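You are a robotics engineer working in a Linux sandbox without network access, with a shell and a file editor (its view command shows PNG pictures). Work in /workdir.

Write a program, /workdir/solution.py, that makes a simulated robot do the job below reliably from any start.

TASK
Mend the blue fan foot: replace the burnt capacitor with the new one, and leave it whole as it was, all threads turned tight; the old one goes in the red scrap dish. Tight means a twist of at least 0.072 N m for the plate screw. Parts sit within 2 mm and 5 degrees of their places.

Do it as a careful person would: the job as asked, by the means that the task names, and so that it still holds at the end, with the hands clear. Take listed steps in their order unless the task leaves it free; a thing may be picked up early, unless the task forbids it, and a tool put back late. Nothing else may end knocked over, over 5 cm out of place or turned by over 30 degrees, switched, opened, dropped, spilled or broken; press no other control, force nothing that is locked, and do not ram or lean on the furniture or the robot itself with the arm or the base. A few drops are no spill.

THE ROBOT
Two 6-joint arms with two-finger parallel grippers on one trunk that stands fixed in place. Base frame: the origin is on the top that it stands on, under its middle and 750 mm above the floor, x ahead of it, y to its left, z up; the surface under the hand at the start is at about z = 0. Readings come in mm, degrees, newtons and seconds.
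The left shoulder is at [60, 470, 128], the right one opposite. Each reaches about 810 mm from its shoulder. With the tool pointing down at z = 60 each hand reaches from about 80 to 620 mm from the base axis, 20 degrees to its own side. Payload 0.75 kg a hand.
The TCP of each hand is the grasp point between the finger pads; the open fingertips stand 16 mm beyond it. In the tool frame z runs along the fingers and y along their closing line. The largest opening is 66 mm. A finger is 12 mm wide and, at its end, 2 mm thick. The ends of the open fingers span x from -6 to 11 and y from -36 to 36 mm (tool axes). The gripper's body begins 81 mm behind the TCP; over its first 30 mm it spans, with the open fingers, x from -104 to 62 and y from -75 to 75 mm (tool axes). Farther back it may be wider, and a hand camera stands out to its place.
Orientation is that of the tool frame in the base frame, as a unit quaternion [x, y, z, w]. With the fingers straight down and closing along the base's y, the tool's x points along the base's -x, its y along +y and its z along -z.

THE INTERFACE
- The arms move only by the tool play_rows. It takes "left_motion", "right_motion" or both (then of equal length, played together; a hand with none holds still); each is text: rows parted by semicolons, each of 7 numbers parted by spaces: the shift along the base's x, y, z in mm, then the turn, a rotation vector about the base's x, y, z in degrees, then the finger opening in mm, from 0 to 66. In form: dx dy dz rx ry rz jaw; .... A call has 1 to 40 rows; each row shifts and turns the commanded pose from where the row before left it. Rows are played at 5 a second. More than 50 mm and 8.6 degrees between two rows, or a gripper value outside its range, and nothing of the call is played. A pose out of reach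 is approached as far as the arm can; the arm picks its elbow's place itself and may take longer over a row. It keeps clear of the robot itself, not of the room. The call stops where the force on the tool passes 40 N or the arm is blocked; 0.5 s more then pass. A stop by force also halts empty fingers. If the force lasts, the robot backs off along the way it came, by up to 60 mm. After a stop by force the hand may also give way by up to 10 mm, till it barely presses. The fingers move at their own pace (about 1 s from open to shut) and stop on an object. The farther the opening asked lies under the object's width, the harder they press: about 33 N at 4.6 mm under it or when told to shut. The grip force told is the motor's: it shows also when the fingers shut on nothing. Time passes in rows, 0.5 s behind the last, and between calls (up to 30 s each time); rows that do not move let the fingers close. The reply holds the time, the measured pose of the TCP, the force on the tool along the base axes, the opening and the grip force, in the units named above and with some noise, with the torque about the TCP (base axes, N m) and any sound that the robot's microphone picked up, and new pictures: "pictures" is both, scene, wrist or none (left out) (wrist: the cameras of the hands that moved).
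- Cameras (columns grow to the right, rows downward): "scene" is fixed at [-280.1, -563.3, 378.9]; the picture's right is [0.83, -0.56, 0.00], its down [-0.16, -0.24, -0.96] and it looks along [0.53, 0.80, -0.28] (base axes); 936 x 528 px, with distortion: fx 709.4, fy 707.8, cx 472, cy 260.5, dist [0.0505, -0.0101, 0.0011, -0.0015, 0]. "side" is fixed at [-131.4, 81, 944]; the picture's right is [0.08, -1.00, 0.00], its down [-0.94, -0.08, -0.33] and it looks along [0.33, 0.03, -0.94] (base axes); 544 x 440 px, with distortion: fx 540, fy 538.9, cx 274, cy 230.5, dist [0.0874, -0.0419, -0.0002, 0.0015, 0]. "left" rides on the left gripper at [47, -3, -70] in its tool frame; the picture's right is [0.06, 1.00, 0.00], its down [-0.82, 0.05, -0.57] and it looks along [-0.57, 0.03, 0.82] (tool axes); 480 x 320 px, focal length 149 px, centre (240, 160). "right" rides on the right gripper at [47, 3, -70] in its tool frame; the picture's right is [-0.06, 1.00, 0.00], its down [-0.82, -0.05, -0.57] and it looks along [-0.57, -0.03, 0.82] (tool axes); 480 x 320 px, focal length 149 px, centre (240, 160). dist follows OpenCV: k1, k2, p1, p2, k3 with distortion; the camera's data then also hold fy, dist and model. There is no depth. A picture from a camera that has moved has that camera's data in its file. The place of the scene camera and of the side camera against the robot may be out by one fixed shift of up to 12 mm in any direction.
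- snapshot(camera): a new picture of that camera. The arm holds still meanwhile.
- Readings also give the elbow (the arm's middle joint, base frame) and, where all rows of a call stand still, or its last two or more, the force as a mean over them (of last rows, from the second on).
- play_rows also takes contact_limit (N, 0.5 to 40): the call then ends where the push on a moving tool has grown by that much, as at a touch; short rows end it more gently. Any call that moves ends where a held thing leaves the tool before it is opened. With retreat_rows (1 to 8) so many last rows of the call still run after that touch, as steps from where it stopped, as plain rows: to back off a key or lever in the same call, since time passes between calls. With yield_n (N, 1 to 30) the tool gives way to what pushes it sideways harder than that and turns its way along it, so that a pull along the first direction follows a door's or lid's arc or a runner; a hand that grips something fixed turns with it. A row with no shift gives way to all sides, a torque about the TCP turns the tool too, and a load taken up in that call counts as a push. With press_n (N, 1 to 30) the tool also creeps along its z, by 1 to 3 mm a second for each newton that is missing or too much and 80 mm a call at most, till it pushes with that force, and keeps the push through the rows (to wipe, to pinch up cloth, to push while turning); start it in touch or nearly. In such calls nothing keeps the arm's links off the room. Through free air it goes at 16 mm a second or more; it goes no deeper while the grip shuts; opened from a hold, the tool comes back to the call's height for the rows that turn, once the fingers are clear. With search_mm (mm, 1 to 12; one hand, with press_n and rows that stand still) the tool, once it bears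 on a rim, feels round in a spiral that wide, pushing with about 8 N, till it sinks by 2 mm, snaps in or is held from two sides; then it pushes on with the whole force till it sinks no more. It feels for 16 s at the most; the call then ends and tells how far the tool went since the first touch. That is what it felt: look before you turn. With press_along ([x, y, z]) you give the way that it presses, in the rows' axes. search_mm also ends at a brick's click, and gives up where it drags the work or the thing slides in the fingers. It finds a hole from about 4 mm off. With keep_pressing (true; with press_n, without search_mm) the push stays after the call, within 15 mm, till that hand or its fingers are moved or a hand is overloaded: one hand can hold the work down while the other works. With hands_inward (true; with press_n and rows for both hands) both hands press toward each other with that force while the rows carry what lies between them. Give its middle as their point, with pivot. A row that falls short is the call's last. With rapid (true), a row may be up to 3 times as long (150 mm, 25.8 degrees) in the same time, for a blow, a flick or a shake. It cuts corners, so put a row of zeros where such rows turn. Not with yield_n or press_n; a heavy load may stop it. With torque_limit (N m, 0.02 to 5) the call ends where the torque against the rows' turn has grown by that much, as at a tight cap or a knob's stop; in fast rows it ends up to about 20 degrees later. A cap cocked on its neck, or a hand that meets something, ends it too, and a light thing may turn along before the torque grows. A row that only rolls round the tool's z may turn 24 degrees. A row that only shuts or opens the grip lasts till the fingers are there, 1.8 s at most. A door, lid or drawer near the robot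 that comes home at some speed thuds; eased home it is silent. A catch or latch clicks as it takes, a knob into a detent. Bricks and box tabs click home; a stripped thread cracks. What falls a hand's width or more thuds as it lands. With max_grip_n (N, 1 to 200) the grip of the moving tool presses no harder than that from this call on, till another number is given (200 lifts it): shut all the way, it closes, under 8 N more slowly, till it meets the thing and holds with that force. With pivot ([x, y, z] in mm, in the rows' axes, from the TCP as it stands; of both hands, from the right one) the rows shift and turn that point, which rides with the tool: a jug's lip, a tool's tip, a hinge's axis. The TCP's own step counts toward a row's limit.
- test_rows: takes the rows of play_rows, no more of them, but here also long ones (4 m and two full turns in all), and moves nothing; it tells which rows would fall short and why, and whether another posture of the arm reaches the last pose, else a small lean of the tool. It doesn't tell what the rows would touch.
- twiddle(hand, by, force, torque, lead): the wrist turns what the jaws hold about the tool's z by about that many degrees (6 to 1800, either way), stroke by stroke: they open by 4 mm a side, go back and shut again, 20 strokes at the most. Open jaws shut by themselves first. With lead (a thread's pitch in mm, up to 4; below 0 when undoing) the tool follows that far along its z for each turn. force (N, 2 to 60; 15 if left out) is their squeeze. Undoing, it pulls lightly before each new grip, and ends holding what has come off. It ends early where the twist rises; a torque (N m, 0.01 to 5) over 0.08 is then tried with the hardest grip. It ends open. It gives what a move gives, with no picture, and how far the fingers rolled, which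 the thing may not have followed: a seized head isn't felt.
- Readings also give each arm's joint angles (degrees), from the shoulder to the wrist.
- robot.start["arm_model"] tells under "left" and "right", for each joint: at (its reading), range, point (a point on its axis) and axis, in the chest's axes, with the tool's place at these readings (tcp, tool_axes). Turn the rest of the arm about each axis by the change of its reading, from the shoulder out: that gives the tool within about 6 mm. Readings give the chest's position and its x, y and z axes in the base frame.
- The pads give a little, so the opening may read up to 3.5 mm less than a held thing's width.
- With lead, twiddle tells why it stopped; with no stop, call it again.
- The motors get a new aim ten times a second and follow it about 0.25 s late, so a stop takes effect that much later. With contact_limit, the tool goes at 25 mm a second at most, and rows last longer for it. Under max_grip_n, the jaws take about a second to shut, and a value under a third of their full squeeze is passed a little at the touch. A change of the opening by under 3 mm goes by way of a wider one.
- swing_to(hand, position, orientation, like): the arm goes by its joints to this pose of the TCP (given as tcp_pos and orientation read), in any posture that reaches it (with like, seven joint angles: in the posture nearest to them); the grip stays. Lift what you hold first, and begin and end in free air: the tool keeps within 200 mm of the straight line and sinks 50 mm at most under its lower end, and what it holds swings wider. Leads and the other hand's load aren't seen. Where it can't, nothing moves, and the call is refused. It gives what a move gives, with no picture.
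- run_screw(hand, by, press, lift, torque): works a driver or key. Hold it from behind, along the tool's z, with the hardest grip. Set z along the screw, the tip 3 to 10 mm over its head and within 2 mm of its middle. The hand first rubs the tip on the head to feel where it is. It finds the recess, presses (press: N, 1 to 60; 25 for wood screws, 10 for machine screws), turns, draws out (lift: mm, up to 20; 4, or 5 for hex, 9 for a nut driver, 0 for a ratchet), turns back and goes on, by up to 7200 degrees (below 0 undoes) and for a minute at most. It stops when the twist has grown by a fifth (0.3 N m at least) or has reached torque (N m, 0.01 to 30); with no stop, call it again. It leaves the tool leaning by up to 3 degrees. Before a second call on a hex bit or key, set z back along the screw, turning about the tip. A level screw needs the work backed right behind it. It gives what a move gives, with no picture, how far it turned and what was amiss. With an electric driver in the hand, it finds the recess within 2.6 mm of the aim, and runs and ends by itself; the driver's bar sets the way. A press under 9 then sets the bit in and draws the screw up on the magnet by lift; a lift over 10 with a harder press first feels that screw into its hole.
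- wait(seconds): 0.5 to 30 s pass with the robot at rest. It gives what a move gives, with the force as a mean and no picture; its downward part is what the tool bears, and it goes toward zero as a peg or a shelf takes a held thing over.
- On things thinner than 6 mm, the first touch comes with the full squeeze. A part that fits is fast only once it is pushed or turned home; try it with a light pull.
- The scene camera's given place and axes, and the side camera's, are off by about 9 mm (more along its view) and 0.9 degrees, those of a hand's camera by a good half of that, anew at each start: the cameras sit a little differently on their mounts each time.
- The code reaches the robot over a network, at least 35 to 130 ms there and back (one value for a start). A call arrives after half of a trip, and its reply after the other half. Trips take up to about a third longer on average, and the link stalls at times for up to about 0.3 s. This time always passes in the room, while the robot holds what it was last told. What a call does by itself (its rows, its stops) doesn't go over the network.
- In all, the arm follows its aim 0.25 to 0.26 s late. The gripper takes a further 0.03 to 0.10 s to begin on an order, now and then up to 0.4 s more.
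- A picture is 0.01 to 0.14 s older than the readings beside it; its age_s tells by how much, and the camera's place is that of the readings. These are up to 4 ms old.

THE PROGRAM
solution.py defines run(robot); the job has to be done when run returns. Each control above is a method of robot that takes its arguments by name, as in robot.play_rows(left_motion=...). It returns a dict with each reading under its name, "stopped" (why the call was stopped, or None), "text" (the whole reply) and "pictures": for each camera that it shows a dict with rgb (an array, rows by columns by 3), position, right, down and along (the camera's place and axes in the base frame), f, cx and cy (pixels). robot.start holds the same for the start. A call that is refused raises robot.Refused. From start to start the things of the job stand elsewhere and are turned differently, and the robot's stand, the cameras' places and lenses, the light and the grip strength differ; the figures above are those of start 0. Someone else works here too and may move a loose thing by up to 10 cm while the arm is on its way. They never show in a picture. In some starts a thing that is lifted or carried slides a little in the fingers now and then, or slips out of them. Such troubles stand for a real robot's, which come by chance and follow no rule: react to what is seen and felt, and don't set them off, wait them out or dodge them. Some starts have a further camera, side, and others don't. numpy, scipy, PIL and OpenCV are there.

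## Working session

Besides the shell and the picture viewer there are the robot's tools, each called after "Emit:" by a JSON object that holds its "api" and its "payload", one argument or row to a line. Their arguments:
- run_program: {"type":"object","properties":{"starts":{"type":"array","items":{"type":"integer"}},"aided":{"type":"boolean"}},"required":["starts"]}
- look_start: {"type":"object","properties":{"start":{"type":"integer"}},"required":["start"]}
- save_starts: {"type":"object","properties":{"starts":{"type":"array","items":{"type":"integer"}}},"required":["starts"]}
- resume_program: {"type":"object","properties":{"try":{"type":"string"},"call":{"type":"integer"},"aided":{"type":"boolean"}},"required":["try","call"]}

Start 0 reads:
t: 0.0
left_tcp_pos: [367.5, 358.5, 278.1]
left_orientation: [0.001, 1.0, 0.004, -0.008]
left_force: [-0.3, 0.3, -0.3]
left_moment: [0.04, -0.02, -0.01]
left_opening: 65.9
left_gripper_force: 0.1
left_joint angles: [20.0, -4.8, 0.0, 86.0, 0.0, 99.8, 19.8]
left_elbow: [92.0, 457.8, 432.1]
right_tcp_pos: [285.7, -25.9, 230.0]
right_orientation: [-0.004, 1.0, -0.01, -0.005]
right_force: [-0.2, 0.1, 0.5]
right_moment: [0.0, 0.04, -0.02]
right_opening: 65.9
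right_gripper_force: 0.0
right_joint angles: [63.0, 33.3, 0.0, 40.5, 0.1, 107.5, 62.5]
right_elbow: [157.1, -278.9, 345.9]
chest position: [-0.1, -0.0, 128.1]
chest axes: [[1.0, 0.0, 0.0], [0.0, 1.0, 0.0], [0.0, 0.0, 1.0]]
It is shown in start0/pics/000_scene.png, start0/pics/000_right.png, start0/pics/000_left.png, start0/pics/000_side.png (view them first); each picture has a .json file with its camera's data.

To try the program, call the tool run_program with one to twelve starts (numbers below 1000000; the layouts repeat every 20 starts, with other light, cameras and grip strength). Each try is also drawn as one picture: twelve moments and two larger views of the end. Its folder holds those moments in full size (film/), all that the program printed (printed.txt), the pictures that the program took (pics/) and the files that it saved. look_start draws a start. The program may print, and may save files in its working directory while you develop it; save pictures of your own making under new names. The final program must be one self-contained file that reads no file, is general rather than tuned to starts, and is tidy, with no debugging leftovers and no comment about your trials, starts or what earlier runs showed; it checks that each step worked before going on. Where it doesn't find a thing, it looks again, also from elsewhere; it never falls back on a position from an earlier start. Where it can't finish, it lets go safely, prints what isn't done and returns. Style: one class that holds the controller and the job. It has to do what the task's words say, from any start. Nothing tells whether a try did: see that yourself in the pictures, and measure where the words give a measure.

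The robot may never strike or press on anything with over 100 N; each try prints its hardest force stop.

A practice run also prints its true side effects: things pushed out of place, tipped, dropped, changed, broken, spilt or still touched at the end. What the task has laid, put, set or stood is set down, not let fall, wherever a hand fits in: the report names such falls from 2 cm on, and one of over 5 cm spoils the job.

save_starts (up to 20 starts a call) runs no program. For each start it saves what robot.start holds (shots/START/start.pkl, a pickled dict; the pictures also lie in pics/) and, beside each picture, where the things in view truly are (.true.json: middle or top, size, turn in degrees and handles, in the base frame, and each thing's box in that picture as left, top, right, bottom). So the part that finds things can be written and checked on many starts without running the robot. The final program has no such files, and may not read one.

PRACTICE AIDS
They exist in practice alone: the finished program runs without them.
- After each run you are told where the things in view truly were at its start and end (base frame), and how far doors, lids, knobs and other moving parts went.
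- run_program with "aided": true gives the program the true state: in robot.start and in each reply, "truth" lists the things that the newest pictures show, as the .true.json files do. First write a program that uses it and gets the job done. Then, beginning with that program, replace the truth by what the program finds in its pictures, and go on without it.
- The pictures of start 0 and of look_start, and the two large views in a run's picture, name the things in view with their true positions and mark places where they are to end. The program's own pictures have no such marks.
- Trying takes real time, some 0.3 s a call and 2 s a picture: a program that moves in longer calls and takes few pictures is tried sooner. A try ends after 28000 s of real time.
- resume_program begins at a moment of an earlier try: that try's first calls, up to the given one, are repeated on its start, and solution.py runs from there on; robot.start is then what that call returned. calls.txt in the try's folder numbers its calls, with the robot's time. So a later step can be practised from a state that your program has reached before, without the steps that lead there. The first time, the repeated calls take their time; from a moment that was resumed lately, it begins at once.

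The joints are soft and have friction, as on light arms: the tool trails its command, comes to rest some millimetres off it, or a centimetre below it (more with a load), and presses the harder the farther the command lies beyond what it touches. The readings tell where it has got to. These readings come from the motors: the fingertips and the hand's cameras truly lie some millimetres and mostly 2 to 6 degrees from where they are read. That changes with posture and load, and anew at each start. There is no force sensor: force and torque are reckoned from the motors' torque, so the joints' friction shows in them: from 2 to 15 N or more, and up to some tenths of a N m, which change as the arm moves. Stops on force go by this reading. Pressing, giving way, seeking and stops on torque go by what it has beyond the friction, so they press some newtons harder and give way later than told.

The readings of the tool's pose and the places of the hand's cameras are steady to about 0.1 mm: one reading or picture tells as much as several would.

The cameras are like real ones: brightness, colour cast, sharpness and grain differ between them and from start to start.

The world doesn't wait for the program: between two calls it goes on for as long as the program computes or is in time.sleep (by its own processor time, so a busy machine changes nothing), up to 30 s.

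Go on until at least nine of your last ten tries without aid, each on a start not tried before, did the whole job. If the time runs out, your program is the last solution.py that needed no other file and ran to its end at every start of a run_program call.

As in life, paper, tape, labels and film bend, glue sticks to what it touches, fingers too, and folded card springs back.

```bash
cd /workdir; ls -laR . | head -50; for f in start0/pics/*.json; do echo $f; cat $f; echo; done; nproc; free -g; python3 -c "import cv2, numpy, scipy; print(cv2.__version__, numpy.__version__, scipy.__version__)"; pip list 2>/dev/null
```

```text
.:
total 16
drwxr-xr-x  4 agent agent 4096 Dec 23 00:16 .
drwxr-xr-x 22 root  root  4096 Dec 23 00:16 ..
drwxr-xr-x  2 agent agent 4096 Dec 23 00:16 pics
drwxr-xr-x  3 agent agent 4096 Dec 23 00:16 start0

./pics:
total 8
drwxr-xr-x 2 agent agent 4096 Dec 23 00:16 .
drwxr-xr-x 4 agent agent 4096 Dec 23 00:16 ..

./start0:
total 12
drwxr-xr-x 3 agent agent 4096 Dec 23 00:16 .
drwxr-xr-x 4 agent agent 4096 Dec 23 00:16 ..
drwxr-xr-x 2 agent agent 4096 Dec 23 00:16 pics

./start0/pics:
total 1572
drwxr-xr-x 2 agent agent   4096 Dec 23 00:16 .
drwxr-xr-x 3 agent agent   4096 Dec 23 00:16 ..
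-rw-r--r-- 1 agent agent    193 Jan  1  1970 000_left.json
-rw-r--r-- 1 agent agent 199526 Jan  1  1970 000_left.png
-rw-r--r-- 1 agent agent    197 Jan  1  1970 000_right.json
-rw-r--r-- 1 agent agent 253236 Jan  1  1970 000_right.png
-rw-r--r-- 1 agent agent    275 Jan  1  1970 000_scene.json
-rw-r--r-- 1 agent agent 792359 Jan  1  1970 000_scene.png
-rw-r--r-- 1 agent agent    270 Jan  1  1970 000_side.json
-rw-r--r-- 1 agent agent 335788 Jan  1  1970 000_side.png
start0/pics/000_left.json
{"position": [322.1, 354.5, 349.4], "right": [-0.0584, 0.9982, 0.0083], "down": [0.8258, 0.0437, 0.5623], "along": [0.561, 0.0397, -0.827], "f": 149.3, "cx": 240.0, "cy": 160.0, "age_s": 0.026}
start0/pics/000_right.json
{"position": [238.2, -22.1, 301.2], "right": [0.0509, 0.9985, -0.0203], "down": [0.8232, -0.0304, 0.5669], "along": [0.5654, -0.0455, -0.8235], "f": 149.3, "cx": 240.0, "cy": 160.0, "age_s": 0.046}
start0/pics/000_scene.json
{"position": [-280.1, -563.3, 378.9], "right": [0.8318, -0.555, 0.0], "down": [-0.1569, -0.2352, -0.9592], "along": [0.5324, 0.7979, -0.2827], "f": 709.4, "cx": 472.0, "cy": 260.5, "fy": 707.8, "dist": [0.0505, -0.0101, 0.0011, -0.0015, 0], "model": "radial", "age_s": 0.072}
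start0/pics/000_side.json
{"position": [-131.4, 81.0, 944.0], "right": [0.0827, -0.9966, 0.0], "down": [-0.94, -0.078, -0.3321], "along": [0.331, 0.0275, -0.9432], "f": 540.0, "cx": 274.0, "cy": 230.5, "fy": 538.9, "dist": [0.0874, -0.0419, -0.0002, 0.0015, 0], "model": "radial", "age_s": 0.071}
2
               total        used        free      shared  buff/cache   available
Mem:               3           0           3           0           0           3
Swap:              0           0           0
4.12.0 2.3.5 1.16.1
```

View /workdir/start0/pics/000_scene.png

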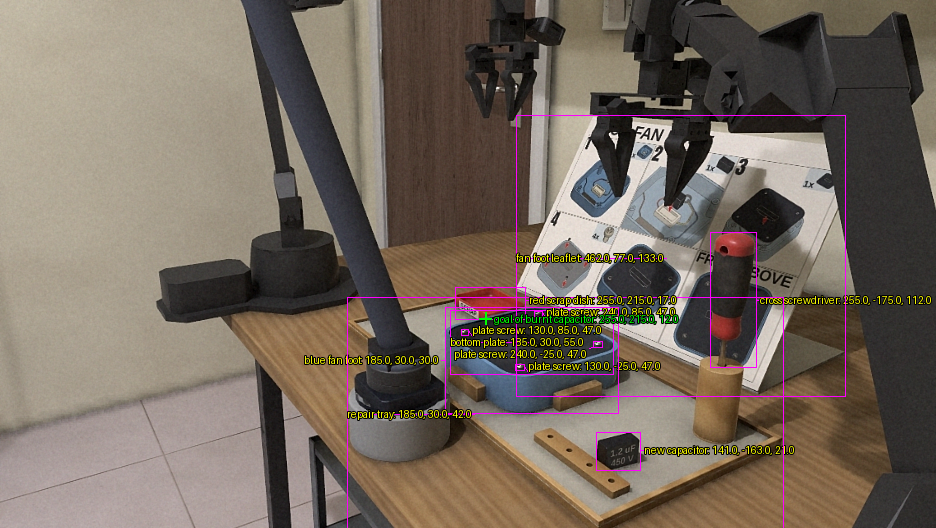

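View /workdir/start0/pics/000_right.png

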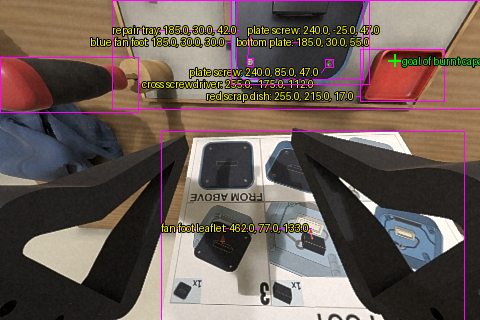

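View /workdir/start0/pics/000_left.png

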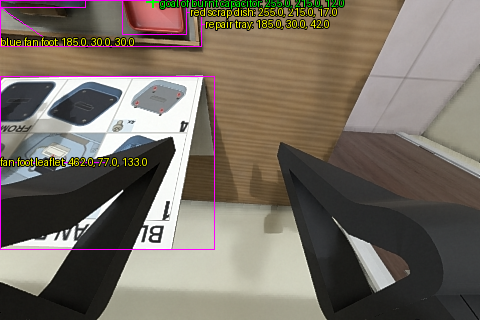

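View /workdir/start0/pics/000_side.png

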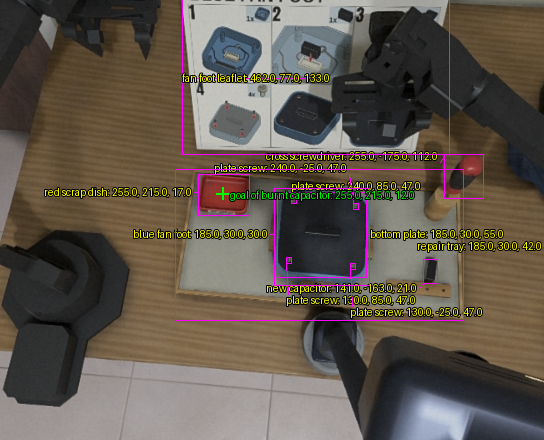

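Emit:
{"api": "save_starts", "payload": {
  "starts": [0,1,2,3,4,5,6,7,8,9,10,11,12,13,14,15,16,17,18,19]
}}

```text
shots/0: start.pkl, pics/000_scene.true.json, pics/000_right.true.json, pics/000_left.true.json, pics/000_side.true.json
shots/1: start.pkl, pics/000_scene.true.json, pics/000_right.true.json, pics/000_left.true.json, pics/000_side.true.json
shots/2: start.pkl, pics/000_scene.true.json, pics/000_right.true.json, pics/000_left.true.json, pics/000_side.true.json
shots/3: start.pkl, pics/000_scene.true.json, pics/000_right.true.json, pics/000_left.true.json, pics/000_side.true.json
shots/4: start.pkl, pics/000_scene.true.json, pics/000_right.true.json, pics/000_left.true.json, pics/000_side.true.json
shots/5: start.pkl, pics/000_scene.true.json, pics/000_right.true.json, pics/000_left.true.json, pics/000_side.true.json
shots/6: start.pkl, pics/000_scene.true.json, pics/000_right.true.json, pics/000_left.true.json, pics/000_side.true.json
shots/7: start.pkl, pics/000_scene.true.json, pics/000_right.true.json, pics/000_left.true.json, pics/000_side.true.json
shots/8: start.pkl, pics/000_scene.true.json, pics/000_right.true.json, pics/000_left.true.json, pics/000_side.true.json
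shots/9: start.pkl, pics/000_scene.true.json, pics/000_right.true.json, pics/000_left.true.json, pics/000_side.true.json
shots/10: start.pkl, pics/000_scene.true.json, pics/000_right.true.json, pics/000_left.true.json, pics/000_side.true.json
shots/11: start.pkl, pics/000_scene.true.json, pics/000_right.true.json, pics/000_left.true.json, pics/000_side.true.json
shots/12: start.pkl, pics/000_scene.true.json, pics/000_right.true.json, pics/000_left.true.json, pics/000_side.true.json
shots/13: start.pkl, pics/000_scene.true.json, pics/000_right.true.json, pics/000_left.true.json, pics/000_side.true.json
shots/14: start.pkl, pics/000_scene.true.json, pics/000_right.true.json, pics/000_left.true.json, pics/000_side.true.json
shots/15: start.pkl, pics/000_scene.true.json, pics/000_right.true.json, pics/000_left.true.json, pics/000_side.true.json
shots/16: start.pkl, pics/000_scene.true.json, pics/000_right.true.json, pics/000_left.true.json, pics/000_side.true.json
shots/17: start.pkl, pics/000_scene.true.json, pics/000_right.true.json, pics/000_left.true.json, pics/000_side.true.json
shots/18: start.pkl, pics/000_scene.true.json, pics/000_right.true.json, pics/000_left.true.json, pics/000_side.true.json
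shots/19: start.pkl, pics/000_scene.true.json, pics/000_right.true.json, pics/000_left.true.json, pics/000_side.true.json
```

Emit:
{"api": "look_start", "payload": {
  "start": 1
}}

```text
t: 0.0
left_tcp_pos: [421.9, 395.3, 232.2]
left_orientation: [0.002, 1.0, 0.003, -0.01]
left_force: [0.2, -0.7, 0.1]
left_moment: [-0.02, -0.04, -0.02]
left_opening: 66.0
left_gripper_force: 0.1
left_joint angles: [11.7, 2.8, 0.0, 85.9, -0.1, 92.6, 11.5]
left_elbow: [131.9, 455.0, 424.9]
right_tcp_pos: [286.7, -6.9, 229.8]
right_orientation: [-0.005, 1.0, -0.01, -0.005]
right_force: [1.2, 1.0, 0.3]
right_moment: [-0.06, 0.0, 0.01]
right_opening: 66.0
right_gripper_force: 0.0
right_joint angles: [63.9, 41.8, 0.0, 25.2, 0.1, 114.4, 63.3]
right_elbow: [166.9, -251.1, 312.1]
chest position: [0.1, -0.1, 127.9]
chest axes: [[1.0, 0.0, 0.0], [0.0, 1.0, 0.0], [0.0, 0.0, 1.0]]
pictures: runs/002_start1/pics/000_scene.png, runs/002_start1/pics/000_right.png, runs/002_start1/pics/000_left.png, runs/002_start1/pics/000_side.png
```

```bash
cd /workdir; cat shots/0/pics/000_scene.true.json; echo; cat shots/0/pics/000_side.true.json; echo; python3 -c "
import pickle, numpy as np
d=pickle.load(open('shots/0/start.pkl','rb'))
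for k,v in d.items():
    if k=='pictures':
        for c,p in v.items(): print(c,{a:(b.shape if a=='rgb' else b) for a,b in p.items()})
    else: print(k,repr(v))
"
```

```text
{"time_s": 0.0, "things": [{"name": "bottom plate", "centre": [185.0, 30.0, 55.0], "size": [149.0, 149.0, 13.0], "yaw": -90.0, "tilt": 0, "foot_top_z": [48.0, 61.0], "box": [450, 310, 613, 374]}, {"name": "new capacitor", "centre": [141.0, -163.0, 21.0], "size": [37.0, 15.0, 25.0], "yaw": 171.0, "tilt": 0, "foot_top_z": [8.0, 33.0], "box": [596, 432, 640, 470]}, {"name": "plate screw", "centre": [130.0, 85.0, 47.0], "size": [9.0, 9.0, 14.0], "yaw": -90.0, "tilt": 0, "foot_top_z": [40.0, 54.0], "box": [461, 329, 468, 335]}, {"name": "plate screw", "centre": [240.0, 85.0, 47.0], "size": [9.0, 9.0, 14.0], "yaw": -90.0, "tilt": 0, "foot_top_z": [40.0, 54.0], "box": [534, 311, 542, 316]}, {"name": "plate screw", "centre": [130.0, -25.0, 47.0], "size": [9.0, 9.0, 14.0], "yaw": -90.0, "tilt": 0, "foot_top_z": [40.0, 54.0], "box": [515, 364, 524, 370]}, {"name": "plate screw", "centre": [240.0, -25.0, 47.0], "size": [9.0, 9.0, 14.0], "yaw": -90.0, "tilt": 0, "foot_top_z": [40.0, 54.0], "box": [593, 341, 602, 347]}, {"name": "red scrap dish", "top": [255.0, 215.0, 12.0], "size": [80.0, 60.0], "yaw": -90.0}, {"name": "cross screwdriver", "centre": [255.0, -175.0, 112.0], "size": [204.0, 34.0, 31.0], "yaw": 173.0, "tilt": 87, "foot_top_z": [10.0, 215.0], "handles": [[258.0, -175.0, 169.0]], "box": [710, 232, 756, 367]}, {"name": "blue fan foot", "centre": [185.0, 30.0, 30.0], "size": [160.0, 160.0, 44.0], "yaw": -90.0, "tilt": 0, "foot_top_z": [8.0, 52.0], "box": [445, 307, 618, 413]}, {"name": "fan foot leaflet", "centre": [462.0, 77.0, 133.0], "size": [420.0, 193.0, 265.0], "yaw": -86.0, "tilt": 0, "foot_top_z":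 [0.0, 265.0], "box": [516, 115, 845, 396]}, {"name": "repair tray", "centre": [185.0, 30.0, 42.0], "size": [500.0, 240.0, 83.0], "yaw": -90.0, "tilt": 0, "foot_top_z": [0.0, 83.0], "box": [347, 297, 783, 533]}, {"name": "red scrap dish", "centre": [255.0, 215.0, 17.0], "size": [90.0, 70.0, 18.0], "yaw": -90.0, "tilt": 0, "foot_top_z": [8.0, 26.0], "box": [455, 287, 525, 319]}]}
{"time_s": 0.0, "things": [{"name": "bottom plate", "centre": [185.0, 30.0, 55.0], "size": [149.0, 149.0, 13.0], "yaw": -90.0, "tilt": 0, "foot_top_z": [48.0, 61.0], "box": [277, 192, 366, 277]}, {"name": "new capacitor", "centre": [141.0, -163.0, 21.0], "size": [37.0, 15.0, 25.0], "yaw": 171.0, "tilt": 0, "foot_top_z": [8.0, 33.0], "box": [423, 259, 437, 283]}, {"name": "plate screw", "centre": [130.0, 85.0, 47.0], "size": [9.0, 9.0, 14.0], "yaw": -90.0, "tilt": 0, "foot_top_z": [40.0, 54.0], "box": [286, 257, 291, 263]}, {"name": "plate screw", "centre": [240.0, 85.0, 47.0], "size": [9.0, 9.0, 14.0], "yaw": -90.0, "tilt": 0, "foot_top_z": [40.0, 54.0], "box": [291, 198, 296, 203]}, {"name": "plate screw", "centre": [130.0, -25.0, 47.0], "size": [9.0, 9.0, 14.0], "yaw": -90.0, "tilt": 0, "foot_top_z": [40.0, 54.0], "box": [350, 263, 355, 269]}, {"name": "plate screw", "centre": [240.0, -25.0, 47.0], "size": [9.0, 9.0, 14.0], "yaw": -90.0, "tilt": 0, "foot_top_z": [40.0, 54.0], "box": [353, 203, 358, 209]}, {"name": "red scrap dish", "top": [255.0, 215.0, 12.0], "size": [80.0, 60.0], "yaw": -90.0}, {"name": "cross screwdriver", "centre": [255.0, -175.0, 112.0], "size": [204.0, 34.0, 31.0], "yaw": 173.0, "tilt": 87, "foot_top_z": [10.0, 215.0], "handles": [[258.0, -175.0, 169.0]], "box": [444, 154, 483, 198]}, {"name": "blue fan foot", "centre": [185.0, 30.0, 30.0], "size": [160.0, 160.0, 44.0], "yaw":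 -90.0, "tilt": 0, "foot_top_z": [8.0, 52.0], "box": [274, 188, 369, 285]}, {"name": "fan foot leaflet", "centre": [462.0, 77.0, 133.0], "size": [420.0, 193.0, 265.0], "yaw": -86.0, "tilt": 0, "foot_top_z": [0.0, 265.0], "box": [182, -2, 449, 154]}, {"name": "repair tray", "centre": [185.0, 30.0, 42.0], "size": [500.0, 240.0, 83.0], "yaw": -90.0, "tilt": 0, "foot_top_z": [0.0, 83.0], "box": [175, 169, 463, 320]}, {"name": "red scrap dish", "centre": [255.0, 215.0, 17.0], "size": [90.0, 70.0, 18.0], "yaw": -90.0, "tilt": 0, "foot_top_z": [8.0, 26.0], "box": [198, 174, 249, 215]}]}
stopped None
text 't: 0.0\nleft_tcp_pos: [367.5, 358.5, 278.1]\nleft_orientation: [0.001, 1.0, 0.004, -0.008]\nleft_force: [-0.3, 0.3, -0.3]\nleft_moment: [0.04, -0.02, -0.01]\nleft_opening: 65.9\nleft_gripper_force: 0.1\nleft_joint angles: [20.0, -4.8, 0.0, 86.0, 0.0, 99.8, 19.8]\nleft_elbow: [92.0, 457.8, 432.1]\nright_tcp_pos: [285.7, -25.9, 230.0]\nright_orientation: [-0.004, 1.0, -0.01, -0.005]\nright_force: [-0.2, 0.1, 0.5]\nright_moment: [0.0, 0.04, -0.02]\nright_opening: 65.9\nright_gripper_force: 0.0\nright_joint angles: [63.0, 33.3, 0.0, 40.5, 0.1, 107.5, 62.5]\nright_elbow: [157.1, -278.9, 345.9]\nchest position: [-0.1, -0.0, 128.1]\nchest axes: [[1.0, 0.0, 0.0], [0.0, 1.0, 0.0], [0.0, 0.0, 1.0]]'
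t 0.0
left_tcp_pos [367.5, 358.5, 278.1]
left_orientation [0.001, 1.0, 0.004, -0.008]
left_force [-0.3, 0.3, -0.3]
left_moment [0.04, -0.02, -0.01]
left_opening 65.9
left_gripper_force 0.1
left_joint angles [20.0, -4.8, 0.0, 86.0, 0.0, 99.8, 19.8]
left_elbow [92.0, 457.8, 432.1]
right_tcp_pos [285.7, -25.9, 230.0]
right_orientation [-0.004, 1.0, -0.01, -0.005]
right_force [-0.2, 0.1, 0.5]
right_moment [0.0, 0.04, -0.02]
right_opening 65.9
right_gripper_force 0.0
right_joint angles [63.0, 33.3, 0.0, 40.5, 0.1, 107.5, 62.5]
right_elbow [157.1, -278.9, 345.9]
chest position [-0.1, -0.0, 128.1]
chest axes [[1.0, 0.0, 0.0], [0.0, 1.0, 0.0], [0.0, 0.0, 1.0]]
scene {'position': array([-280.1, -563.3,  378.9]), 'right': array([ 0.8318, -0.555 ,  0.    ]), 'down': array([-0.1569, -0.2352, -0.9592]), 'along': array([ 0.5324,  0.7979, -0.2827]), 'f': 709.4, 'cx': 472.0, 'cy': 260.5, 'fy': 707.8, 'dist': array([ 0.0505, -0.0101,  0.0011, -0.0015,  0.    ]), 'model': 'radial', 'age_s': 0.072, 'rgb': (528, 936, 3)}
right {'position': array([238.2, -22.1, 301.2]), 'right': array([ 0.0509,  0.9985, -0.0203]), 'down': array([ 0.8232, -0.0304,  0.5669]), 'along': array([ 0.5654, -0.0455, -0.8235]), 'f': 149.3, 'cx': 240.0, 'cy': 160.0, 'age_s': 0.046, 'rgb': (320, 480, 3)}
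left {'position': array([322.1, 354.5, 349.4]), 'right': array([-0.0584,  0.9982,  0.0083]), 'down': array([0.8258, 0.0437, 0.5623]), 'along': array([ 0.561 ,  0.0397, -0.827 ]), 'f': 149.3, 'cx': 240.0, 'cy': 160.0, 'age_s': 0.026, 'rgb': (320, 480, 3)}
side {'position': array([-131.4,   81. ,  944. ]), 'right': array([ 0.0827, -0.9966,  0.    ]), 'down': array([-0.94  , -0.078 , -0.3321]), 'along': array([ 0.331 ,  0.0275, -0.9432]), 'f': 540.0, 'cx': 274.0, 'cy': 230.5, 'fy': 538.9, 'dist': array([ 0.0874, -0.0419, -0.0002,  0.0015,  0.    ]), 'model': 'radial', 'age_s': 0.071, 'rgb': (440, 544, 3)}
arm_model {'left': {'at': [19.96, -4.82, 0.0, 86.05, -0.04, 99.83, 19.85], 'range': [[-175.0, 175.0], [-104.0, 70.0], [0.0, 0.0], [2.0, 178.0], [-175.0, 175.0], [-105.0, 126.0], [-175.0, 175.0]], 'point': [[60.0, 470.0, -48.0], [60.0, 470.0, 0.0], [60.0, 470.0, 0.0], [92.1, 458.3, 304.0], [277.9, 390.9, 334.5], [370.8, 357.1, 349.7], [369.0, 357.9, 245.0]], 'axis': [[0.0, 0.0, -1.0], [0.3413, 0.9399, 0.0], [0.0, 0.0, 0.0], [0.3413, 0.9399, 0.0], [-0.9289, 0.3373, -0.1525], [0.3412, 0.94, 0.0008], [0.0171, -0.007, 0.9998]], 'slides': [False, False, False, False, False, False, False], 'tcp': [367.4, 358.5, 150.0], 'tool_axes': [[-0.9999, 0.001, 0.0163], [0.0011, 1.0, 0.007], [-0.0163, 0.007, -0.9998]]}, 'right': {'at': [63.03, 33.33, 0.0, 40.49, 0.09, 107.51, 62.47], 'range': [[-175.0, 175.0], [-104.0, 70.0], [0.0, 0.0], [2.0, 178.0], [-175.0, 175.0], [-105.0, 126.0], [-175.0, 175.0]], 'point': [[60.0, -470.0, -48.0], [60.0, -470.0, 0.0], [60.0, -470.0, 0.0], [157.3, -278.8, 218.0], [244.4, -107.6, 273.7], [288.0, -22.0, 301.6], [286.7, -24.1, 196.9]], 'axis': [[0.0, 0.0, 1.0], [-0.8913, 0.4535, 0.0], [0.0, 0.0, 0.0], [-0.8913, 0.4535, 0.0], [0.4355, 0.8559, 0.2787], [-0.8915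, 0.4531, 0.0015], [-0.0118, -0.0199, -0.9997]], 'slides': [False, False, False, False, False, False, False], 'tcp': [285.7, -25.9, 101.9], 'tool_axes': [[-0.9999, -0.0094, 0.0112], [-0.0096, 0.9998, -0.0198], [-0.011, -0.0199, -0.9997]]}}
```

View /workdir/shots/0/pics/000_scene.png

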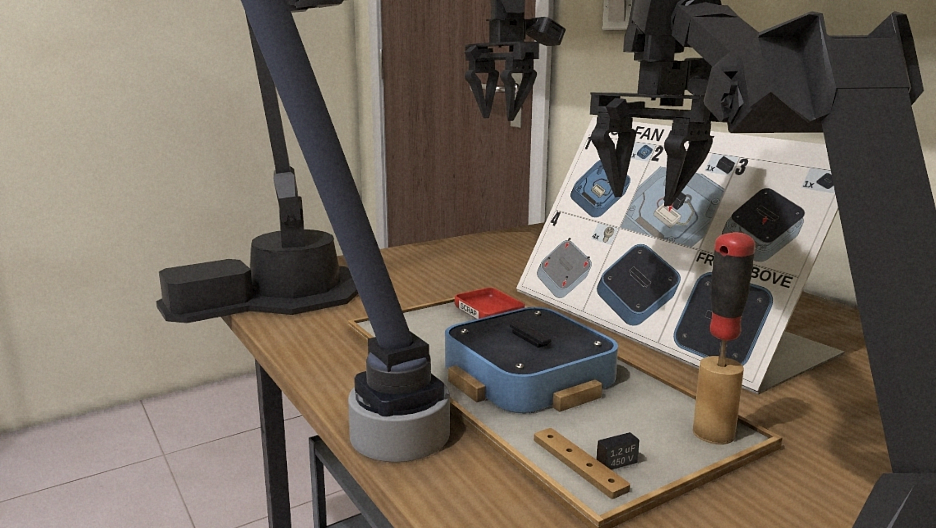

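View /workdir/shots/1/pics/000_scene.png

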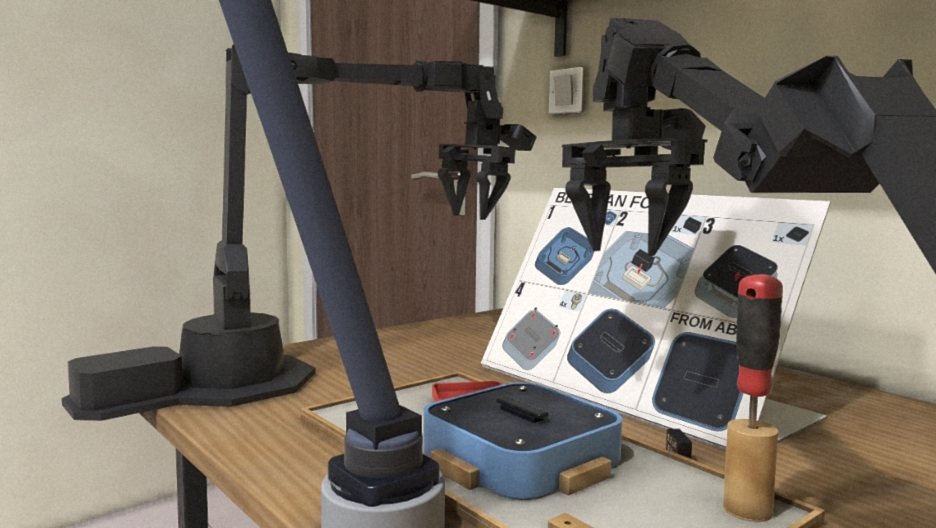

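```bash
cd /workdir; mkdir -p tmp; cat > tmp/tab.py <<'E'
import json,glob,pickle,numpy as np,cv2
ims=[];sd=[]
for s in range(20):
    T={}
    for f in glob.glob(f'shots/{s}/pics/*.true.json'):
        for t in json.load(open(f))['things']:
            if 'centre' in t: T[(t['name'],tuple(t['centre']))]=t
    d=pickle.load(open(f'shots/{s}/start.pkl','rb'))
    print('---',s,d['right_tcp_pos'],d['left_tcp_pos'],d['chest position'],d['arm_model']['right']['point'][1],d['arm_model']['left']['point'][1],list(d['pictures']),d['pictures']['scene']['position'],d['pictures']['scene']['f'],d['pictures']['right']['f'],d['pictures']['right']['rgb'].shape)
    for k,t in sorted(T.items()):
        if t['name'] in('plate screw','repair tray','bottom plate'): continue
        print('   ',t['name'],t['centre'],t['size'],t['yaw'],t['tilt'],t.get('handles',''))
    ims.append(cv2.resize(cv2.imread(f'shots/{s}/pics/000_scene.png'),(468,264),interpolation=cv2.INTER_AREA))
    sd.append(cv2.resize(cv2.imread(f'shots/{s}/pics/000_side.png'),(380,308),interpolation=cv2.INTER_AREA))
cv2.imwrite('tmp/m.png',np.vstack([np.hstack(ims[i:i+4]) for i in range(0,20,4)]))
cv2.imwrite('tmp/m2.png',np.vstack([np.hstack(sd[i:i+5]) for i in range(0,20,5)]))
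E
python3 tmp/tab.py
```

```text
--- 0 [285.7, -25.9, 230.0] [367.5, 358.5, 278.1] [-0.1, -0.0, 128.1] [60.0, -470.0, 0.0] [60.0, 470.0, 0.0] ['scene', 'right', 'left', 'side'] [-280.1 -563.3  378.9] 709.4 149.3 (320, 480, 3)
    blue fan foot [185.0, 30.0, 30.0] [160.0, 160.0, 44.0] -90.0 0 
    cross screwdriver [255.0, -175.0, 112.0] [204.0, 34.0, 31.0] 173.0 87 [[258.0, -175.0, 169.0]]
    fan foot leaflet [462.0, 77.0, 133.0] [420.0, 193.0, 265.0] -86.0 0 
    new capacitor [141.0, -163.0, 21.0] [37.0, 15.0, 25.0] 171.0 0 
    red scrap dish [255.0, 215.0, 17.0] [90.0, 70.0, 18.0] -90.0 0 
--- 1 [286.7, -6.9, 229.8] [421.9, 395.3, 232.2] [0.1, -0.1, 127.9] [60.0, -470.0, 0.0] [60.0, 470.0, 0.0] ['scene', 'right', 'left', 'side'] [-318.  -467.6  308.9] 709.4 149.3 (320, 480, 3)
    blue fan foot [185.0, 30.0, 30.0] [160.0, 160.0, 44.0] -90.0 0 
    cross screwdriver [255.0, -175.0, 112.0] [204.0, 34.0, 31.0] 173.0 87 [[258.0, -175.0, 169.0]]
    fan foot leaflet [472.0, 103.0, 133.0] [420.0, 193.0, 265.0] -89.0 0 
    new capacitor [323.0, -64.0, 13.0] [37.0, 15.0, 25.0] 53.0 0 
    red scrap dish [240.0, 176.0, 17.0] [90.0, 70.0, 18.0] 151.0 0 
--- 2 [286.6, -11.0, 230.2] [389.1, 433.1, 294.7] [0.1, 0.1, 128.0] [60.0, -470.0, 0.0] [60.0, 470.0, 0.0] ['scene', 'right', 'left', 'side'] [-284.5 -526.1  394.4] 709.4 149.3 (320, 480, 3)
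    blue fan foot [185.0, 30.0, 30.0] [160.0, 160.0, 44.0] -90.0 0 
    cross screwdriver [257.0, -175.0, 112.0] [204.0, 34.0, 31.0] 176.0 86 [[262.0, -175.0, 169.0]]
    fan foot leaflet [466.0, 172.0, 133.0] [420.0, 193.0, 265.0] -96.0 0 
    new capacitor [229.0, -117.0, 21.0] [37.0, 15.0, 25.0] 30.0 0 
    red scrap dish [126.0, 179.0, 17.0] [90.0, 70.0, 18.0] -60.0 0 
--- 3 [286.6, -18.3, 229.9] [404.0, 431.4, 282.5] [-0.0, -0.1, 127.9] [60.0, -470.0, 0.0] [60.0, 470.0, 0.0] ['scene', 'right', 'left', 'side'] [-117.7 -531.2  468.2] 709.4 149.3 (320, 480, 3)
    blue fan foot [185.0, 30.0, 30.0] [160.0, 160.0, 44.0] -90.0 0 
    cross screwdriver [255.0, -175.0, 112.0] [204.0, 34.0, 31.0] 173.0 87 [[258.0, -175.0, 169.0]]
    fan foot leaflet [466.0, 115.0, 133.0] [420.0, 193.0, 265.0] -90.0 0 
    new capacitor [340.0, -65.0, 13.0] [37.0, 15.0, 25.0] 160.0 0 
    red scrap dish [137.0, 180.0, 17.0] [90.0, 70.0, 18.0] 98.0 0 
--- 4 [394.5, -469.8, 201.8] [399.2, 426.0, 257.2] [-0.1, 0.1, 127.8] [60.0, -470.0, 0.0] [60.0, 470.0, 0.0] ['scene', 'right', 'left', 'side'] [-652.7 -911.6  702.6] 709.4 149.3 (320, 480, 3)Traceback (most recent call last):
  File "/workdir/tmp/tab.py", line 12, in <module>
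    print('   ',t['name'],t['centre'],t['size'],t['yaw'],t['tilt'],t.get('handles',''))
                                      ~^^^^^^^^
KeyError: 'size'
```

View /workdir/tmp/m.png

```text
The path /workdir/tmp/m.png does not exist. Please provide a valid path.
```

View /workdir/tmp/m2.png

```text
The path /workdir/tmp/m2.png does not exist. Please provide a valid path.
```

```bash
cd /workdir; sed -i "s/t\['size'\],t\['yaw'\],t\['tilt'\]/t.get('size'),t.get('yaw'),t.get('tilt')/" tmp/tab.py; sed -i "s/,d\['chest position'\].*$/,list(d['pictures']),d['pictures']['scene']['position'],d['chest position'],d['arm_model']['right']['point'][1])/" tmp/tab.py; python3 tmp/tab.py | tail -n +25
```

```text
--- 4 [394.5, -469.8, 201.8] [399.2, 426.0, 257.2] ['scene', 'right', 'left', 'side'] [-652.7 -911.6  702.6] [-0.1, 0.1, 127.8] [60.0, -470.0, 0.0]
    blue work shorts [390.0, -455.0, 29.0] None None None 
    cross screwdriver [257.0, -175.0, 112.0] [204.0, 34.0, 31.0] 176.0 86 [[262.0, -175.0, 169.0]]
    fan foot leaflet [440.0, 93.0, 133.0] [420.0, 193.0, 265.0] -94.0 0 
    new capacitor [141.0, -118.0, 21.0] [37.0, 15.0, 25.0] -107.0 0 
    red scrap dish [255.0, 215.0, 17.0] [90.0, 70.0, 18.0] -90.0 0 
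--- 5 [286.1, -27.4, 230.2] [356.8, 345.5, 298.2] ['scene', 'right', 'left', 'side'] [-254.2 -471.2  395.5] [0.1, 0.0, 128.0] [60.0, -470.0, 0.0]
    blue fan foot [185.0, 30.0, 30.0] [160.0, 160.0, 44.0] -90.0 0 
    cross screwdriver [257.0, -175.0, 112.0] [204.0, 34.0, 31.0] 176.0 86 [[262.0, -175.0, 169.0]]
    fan foot leaflet [459.0, 144.0, 133.0] [420.0, 193.0, 265.0] -86.0 0 
    new capacitor [320.0, -15.0, 13.0] [37.0, 15.0, 25.0] -86.0 0 
    red scrap dish [255.0, 215.0, 17.0] [90.0, 70.0, 18.0] -90.0 0 
--- 6 [345.6, -62.9, 230.0] [312.1, 279.4, 323.7] ['scene', 'right', 'left', 'side'] [  -4.8 -341.1  808.5] [0.0, -0.1, 127.9] [60.0, -470.0, 0.0]
    blue fan foot [185.0, 30.0, 30.0] [160.0, 160.0, 44.0] -90.0 0 
    blue work shorts [390.0, -455.0, 29.0] None None None 
    cross screwdriver [257.0, -175.0, 112.0] [204.0, 34.0, 31.0] 176.0 86 [[262.0, -175.0, 169.0]]
    fan foot leaflet [470.0, 69.0, 133.0] [420.0, 193.0, 265.0] -90.0 0 
    new capacitor [337.0, 8.0, 13.0] [37.0, 15.0, 25.0] 95.0 0 
    red scrap dish [218.0, 185.0, 17.0] [90.0, 70.0, 18.0] 9.0 0 
--- 7 [394.6, -470.4, 202.3] [338.7, 450.2, 308.4] ['scene', 'right', 'left', 'side'] [-508.6 -608.9  560.6] [0.2, 0.0, 127.9] [60.0, -470.0, 0.0]
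    blue work shorts [390.0, -405.0, 29.0] None None None 
    cross screwdriver [257.0, -125.0, 112.0] [204.0, 34.0, 31.0] 176.0 86 [[262.0, -125.0, 169.0]]
    fan foot leaflet [444.0, 173.0, 133.0] [420.0, 193.0, 265.0] -91.0 0 
    new capacitor [248.0, -62.0, 21.0] [37.0, 15.0, 25.0] -102.0 0 
    red scrap dish [255.0, 265.0, 17.0] [90.0, 70.0, 18.0] -90.0 0 
--- 8 [394.7, -470.1, 202.2] [326.1, 381.4, 287.7] ['scene', 'right', 'left', 'side'] [-416.3  608.5  518.1] [-0.0, -0.0, 128.2] [60.0, -470.0, 0.0]
    blue fan foot [185.0, 80.0, 30.0] [160.0, 160.0, 44.0] -90.0 0 
    blue work shorts [390.0, -405.0, 29.0] None None None 
    cross screwdriver [257.0, -125.0, 112.0] [204.0, 34.0, 31.0] 176.0 86 [[262.0, -125.0, 169.0]]
    fan foot leaflet [473.0, 156.0, 133.0] [420.0, 193.0, 265.0] -78.0 0 
    new capacitor [183.0, -119.0, 21.0] [37.0, 15.0, 25.0] 70.0 0 
    red scrap dish [217.0, 218.0, 17.0] [90.0, 70.0, 18.0] 5.0 0 
--- 9 [285.6, -21.0, 229.6] [287.3, 304.8, 350.8] ['scene', 'right', 'left', 'side'] [-389.9  550.8  472.3] [-0.1, -0.0, 128.0] [60.0, -470.0, 0.0]
    blue fan foot [185.0, 30.0, 30.0] [160.0, 160.0, 44.0] -90.0 0 
    cross screwdriver [257.0, -175.0, 112.0] [204.0, 34.0, 31.0] 176.0 86 [[262.0, -175.0, 169.0]]
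    fan foot leaflet [452.0, 54.0, 133.0] [420.0, 193.0, 265.0] -81.0 0 
    new capacitor [138.0, -158.0, 21.0] [37.0, 15.0, 25.0] -127.0 0 
    red scrap dish [255.0, 215.0, 17.0] [90.0, 70.0, 18.0] -90.0 0 
--- 10 [287.5, -13.8, 229.5] [302.5, 289.5, 340.1] ['scene', 'right', 'left', 'side'] [-427.6 -444.7  513.2] [0.1, -0.1, 128.0] [60.0, -470.0, 0.0]
    blue fan foot [185.0, 30.0, 30.0] [160.0, 160.0, 44.0] -90.0 0 
    cross screwdriver [257.0, -175.0, 112.0] [204.0, 34.0, 31.0] 176.0 86 [[262.0, -175.0, 169.0]]
    fan foot leaflet [447.0, 140.0, 133.0] [420.0, 193.0, 265.0] -96.0 0 
    new capacitor [174.0, -180.0, 21.0] [37.0, 15.0, 25.0] 84.0 0 
    red scrap dish [228.0, 177.0, 17.0] [90.0, 70.0, 18.0] 156.0 0 
--- 11 [286.5, -13.3, 229.4] [320.7, 268.9, 273.7] ['scene', 'right', 'left', 'side'] [-371.3  641.4  315.8] [0.1, -0.1, 128.0] [60.0, -470.0, 0.0]
    blue fan foot [185.0, 30.0, 30.0] [160.0, 160.0, 44.0] -90.0 0 
    cross screwdriver [257.0, -175.0, 112.0] [204.0, 34.0, 31.0] 176.0 86 [[262.0, -175.0, 169.0]]
    fan foot leaflet [472.0, 23.0, 133.0] [420.0, 193.0, 265.0] -93.0 0 
    new capacitor [329.0, 78.0, 13.0] [37.0, 15.0, 25.0] 18.0 0 
    red scrap dish [151.0, 176.0, 17.0] [90.0, 70.0, 18.0] 24.0 0 
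--- 12 [395.0, -469.7, 202.5] [301.2, 291.6, 331.4] ['scene', 'right', 'left', 'side'] [-482.2 -618.1  531.1] [-0.0, -0.1, 128.1] [60.0, -470.0, 0.0]
    blue fan foot [185.0, 30.0, 30.0] [160.0, 160.0, 44.0] -90.0 0 
    blue work shorts [390.0, -455.0, 29.0] None None None 
    cross screwdriver [257.0, -175.0, 112.0] [204.0, 34.0, 31.0] 176.0 86 [[262.0, -175.0, 169.0]]
    fan foot leaflet [478.0, 93.0, 133.0] [420.0, 193.0, 265.0] -98.0 0 
    new capacitor [184.0, 173.0, 21.0] [37.0, 15.0, 25.0] 88.0 0 
    red scrap dish [255.0, 215.0, 17.0] [90.0, 70.0, 18.0] -90.0 0 
--- 13 [394.7, -469.8, 202.4] [322.8, 496.8, 274.7] ['scene', 'right', 'left', 'side'] [232.5 957.9 401.1] [-0.0, -0.0, 128.0] [60.0, -470.0, 0.0]
    blue work shorts [390.0, -405.0, 29.0] None None None 
    cross screwdriver [257.0, -125.0, 112.0] [204.0, 34.0, 31.0] 176.0 86 [[262.0, -125.0, 169.0]]
    fan foot leaflet [463.0, 240.0, 133.0] [420.0, 193.0, 265.0] -99.0 0 
    new capacitor [145.0, 205.0, 21.0] [37.0, 15.0, 25.0] -57.0 0 
    red scrap dish [255.0, 265.0, 17.0] [90.0, 70.0, 18.0] -90.0 0 
--- 14 [394.4, -469.2, 201.9] [299.1, 390.5, 311.7] ['scene', 'right', 'left', 'side'] [-455.9 -722.6  393.9] [-0.0, 0.0, 127.9] [60.0, -470.0, 0.0]
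    blue fan foot [185.0, 80.0, 30.0] [160.0, 160.0, 44.0] -90.0 0 
    blue work shorts [390.0, -405.0, 29.0] None None None 
    cross screwdriver [257.0, -125.0, 112.0] [204.0, 34.0, 31.0] 176.0 86 [[262.0, -125.0, 169.0]]
    fan foot leaflet [477.0, 118.0, 133.0] [420.0, 193.0, 265.0] -90.0 0 
    new capacitor [334.0, 88.0, 13.0] [37.0, 15.0, 25.0] -44.0 0 
    red scrap dish [255.0, 265.0, 17.0] [90.0, 70.0, 18.0] -90.0 0 
--- 15 [284.3, -43.5, 273.6] [317.2, 273.0, 300.2] ['scene', 'right', 'left', 'side'] [-411.2 -452.9  336.6] [0.1, -0.1, 127.9] [60.0, -470.0, 0.0]
    blue fan foot [185.0, 30.0, 30.0] [160.0, 160.0, 44.0] -90.0 0 
    cross screwdriver [257.0, -175.0, 112.0] [204.0, 34.0, 31.0] 176.0 86 [[262.0, -175.0, 169.0]]
    fan foot leaflet [457.0, 202.0, 133.0] [420.0, 193.0, 265.0] -91.0 0 
    new capacitor [240.0, -94.0, 21.0] [37.0, 15.0, 25.0] -45.0 0 
    red scrap dish [216.0, 181.0, 17.0] [90.0, 70.0, 18.0] -53.0 0 
--- 16 [283.3, -49.5, 257.8] [314.9, 276.1, 302.3] ['scene', 'right', 'left', 'side'] [-185.1 -573.7  410.8] [-0.1, -0.0, 128.1] [60.0, -470.0, 0.0]
    blue fan foot [185.0, 30.0, 30.0] [160.0, 160.0, 44.0] -90.0 0 
    cross screwdriver [257.0, -175.0, 112.0] [204.0, 34.0, 31.0] 176.0 86 [[262.0, -175.0, 169.0]]
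    fan foot leaflet [469.0, 47.0, 133.0] [420.0, 193.0, 265.0] -92.0 0 
    new capacitor [326.0, -61.0, 13.0] [37.0, 15.0, 25.0] 153.0 0 
    red scrap dish [144.0, 170.0, 17.0] [90.0, 70.0, 18.0] -178.0 0 
--- 17 [394.5, -470.1, 202.1] [281.1, 216.1, 322.1] ['scene', 'right', 'left', 'side'] [-307.3  580.5  487.7] [-0.1, 0.0, 128.1] [60.0, -470.0, 0.0]
    blue fan foot [185.0, 30.0, 30.0] [160.0, 160.0, 44.0] -90.0 0 
    blue work shorts [390.0, -455.0, 29.0] None None None 
    cross screwdriver [257.0, -175.0, 112.0] [204.0, 34.0, 31.0] 176.0 86 [[262.0, -175.0, 169.0]]
    fan foot leaflet [450.0, 13.0, 133.0] [420.0, 193.0, 265.0] -87.0 0 
    new capacitor [150.0, -100.0, 21.0] [37.0, 15.0, 25.0] -143.0 0 
    red scrap dish [255.0, 215.0, 17.0] [90.0, 70.0, 18.0] -90.0 0 
--- 18 [333.3, -111.5, 230.9] [326.5, 134.9, 266.5] ['scene', 'right', 'left', 'side'] [-359.2 -542.2  334.9] [-0.1, -0.1, 128.0] [60.0, -470.0, 0.0]
    blue fan foot [185.0, -20.0, 30.0] [160.0, 160.0, 44.0] -90.0 0 
    blue work shorts [391.0, -505.0, 29.0] None None None 
    cross screwdriver [255.0, -225.0, 112.0] [204.0, 34.0, 31.0] 173.0 87 [[258.0, -225.0, 169.0]]
    fan foot leaflet [470.0, -45.0, 133.0] [420.0, 193.0, 265.0] -101.0 0 
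    new capacitor [138.0, -132.0, 21.0] [37.0, 15.0, 25.0] -142.0 0 
    red scrap dish [143.0, 126.0, 17.0] [90.0, 70.0, 18.0] -99.0 0 
--- 19 [348.2, -53.3, 229.8] [320.5, 269.3, 232.6] ['scene', 'right', 'left', 'side'] [-244.2 -555.2  310.1] [-0.2, -0.1, 128.0] [60.0, -470.0, 0.0]
    blue fan foot [185.0, 30.0, 30.0] [160.0, 160.0, 44.0] -90.0 0 
    cross screwdriver [257.0, -175.0, 112.0] [204.0, 34.0, 31.0] 176.0 86 [[262.0, -175.0, 169.0]]
    fan foot leaflet [471.0, -4.0, 133.0] [420.0, 193.0, 265.0] -102.0 0 
    new capacitor [200.0, 139.0, 21.0] [37.0, 15.0, 25.0] -20.0 0 
    red scrap dish [255.0, 215.0, 17.0] [90.0, 70.0, 18.0] -90.0 0 
```

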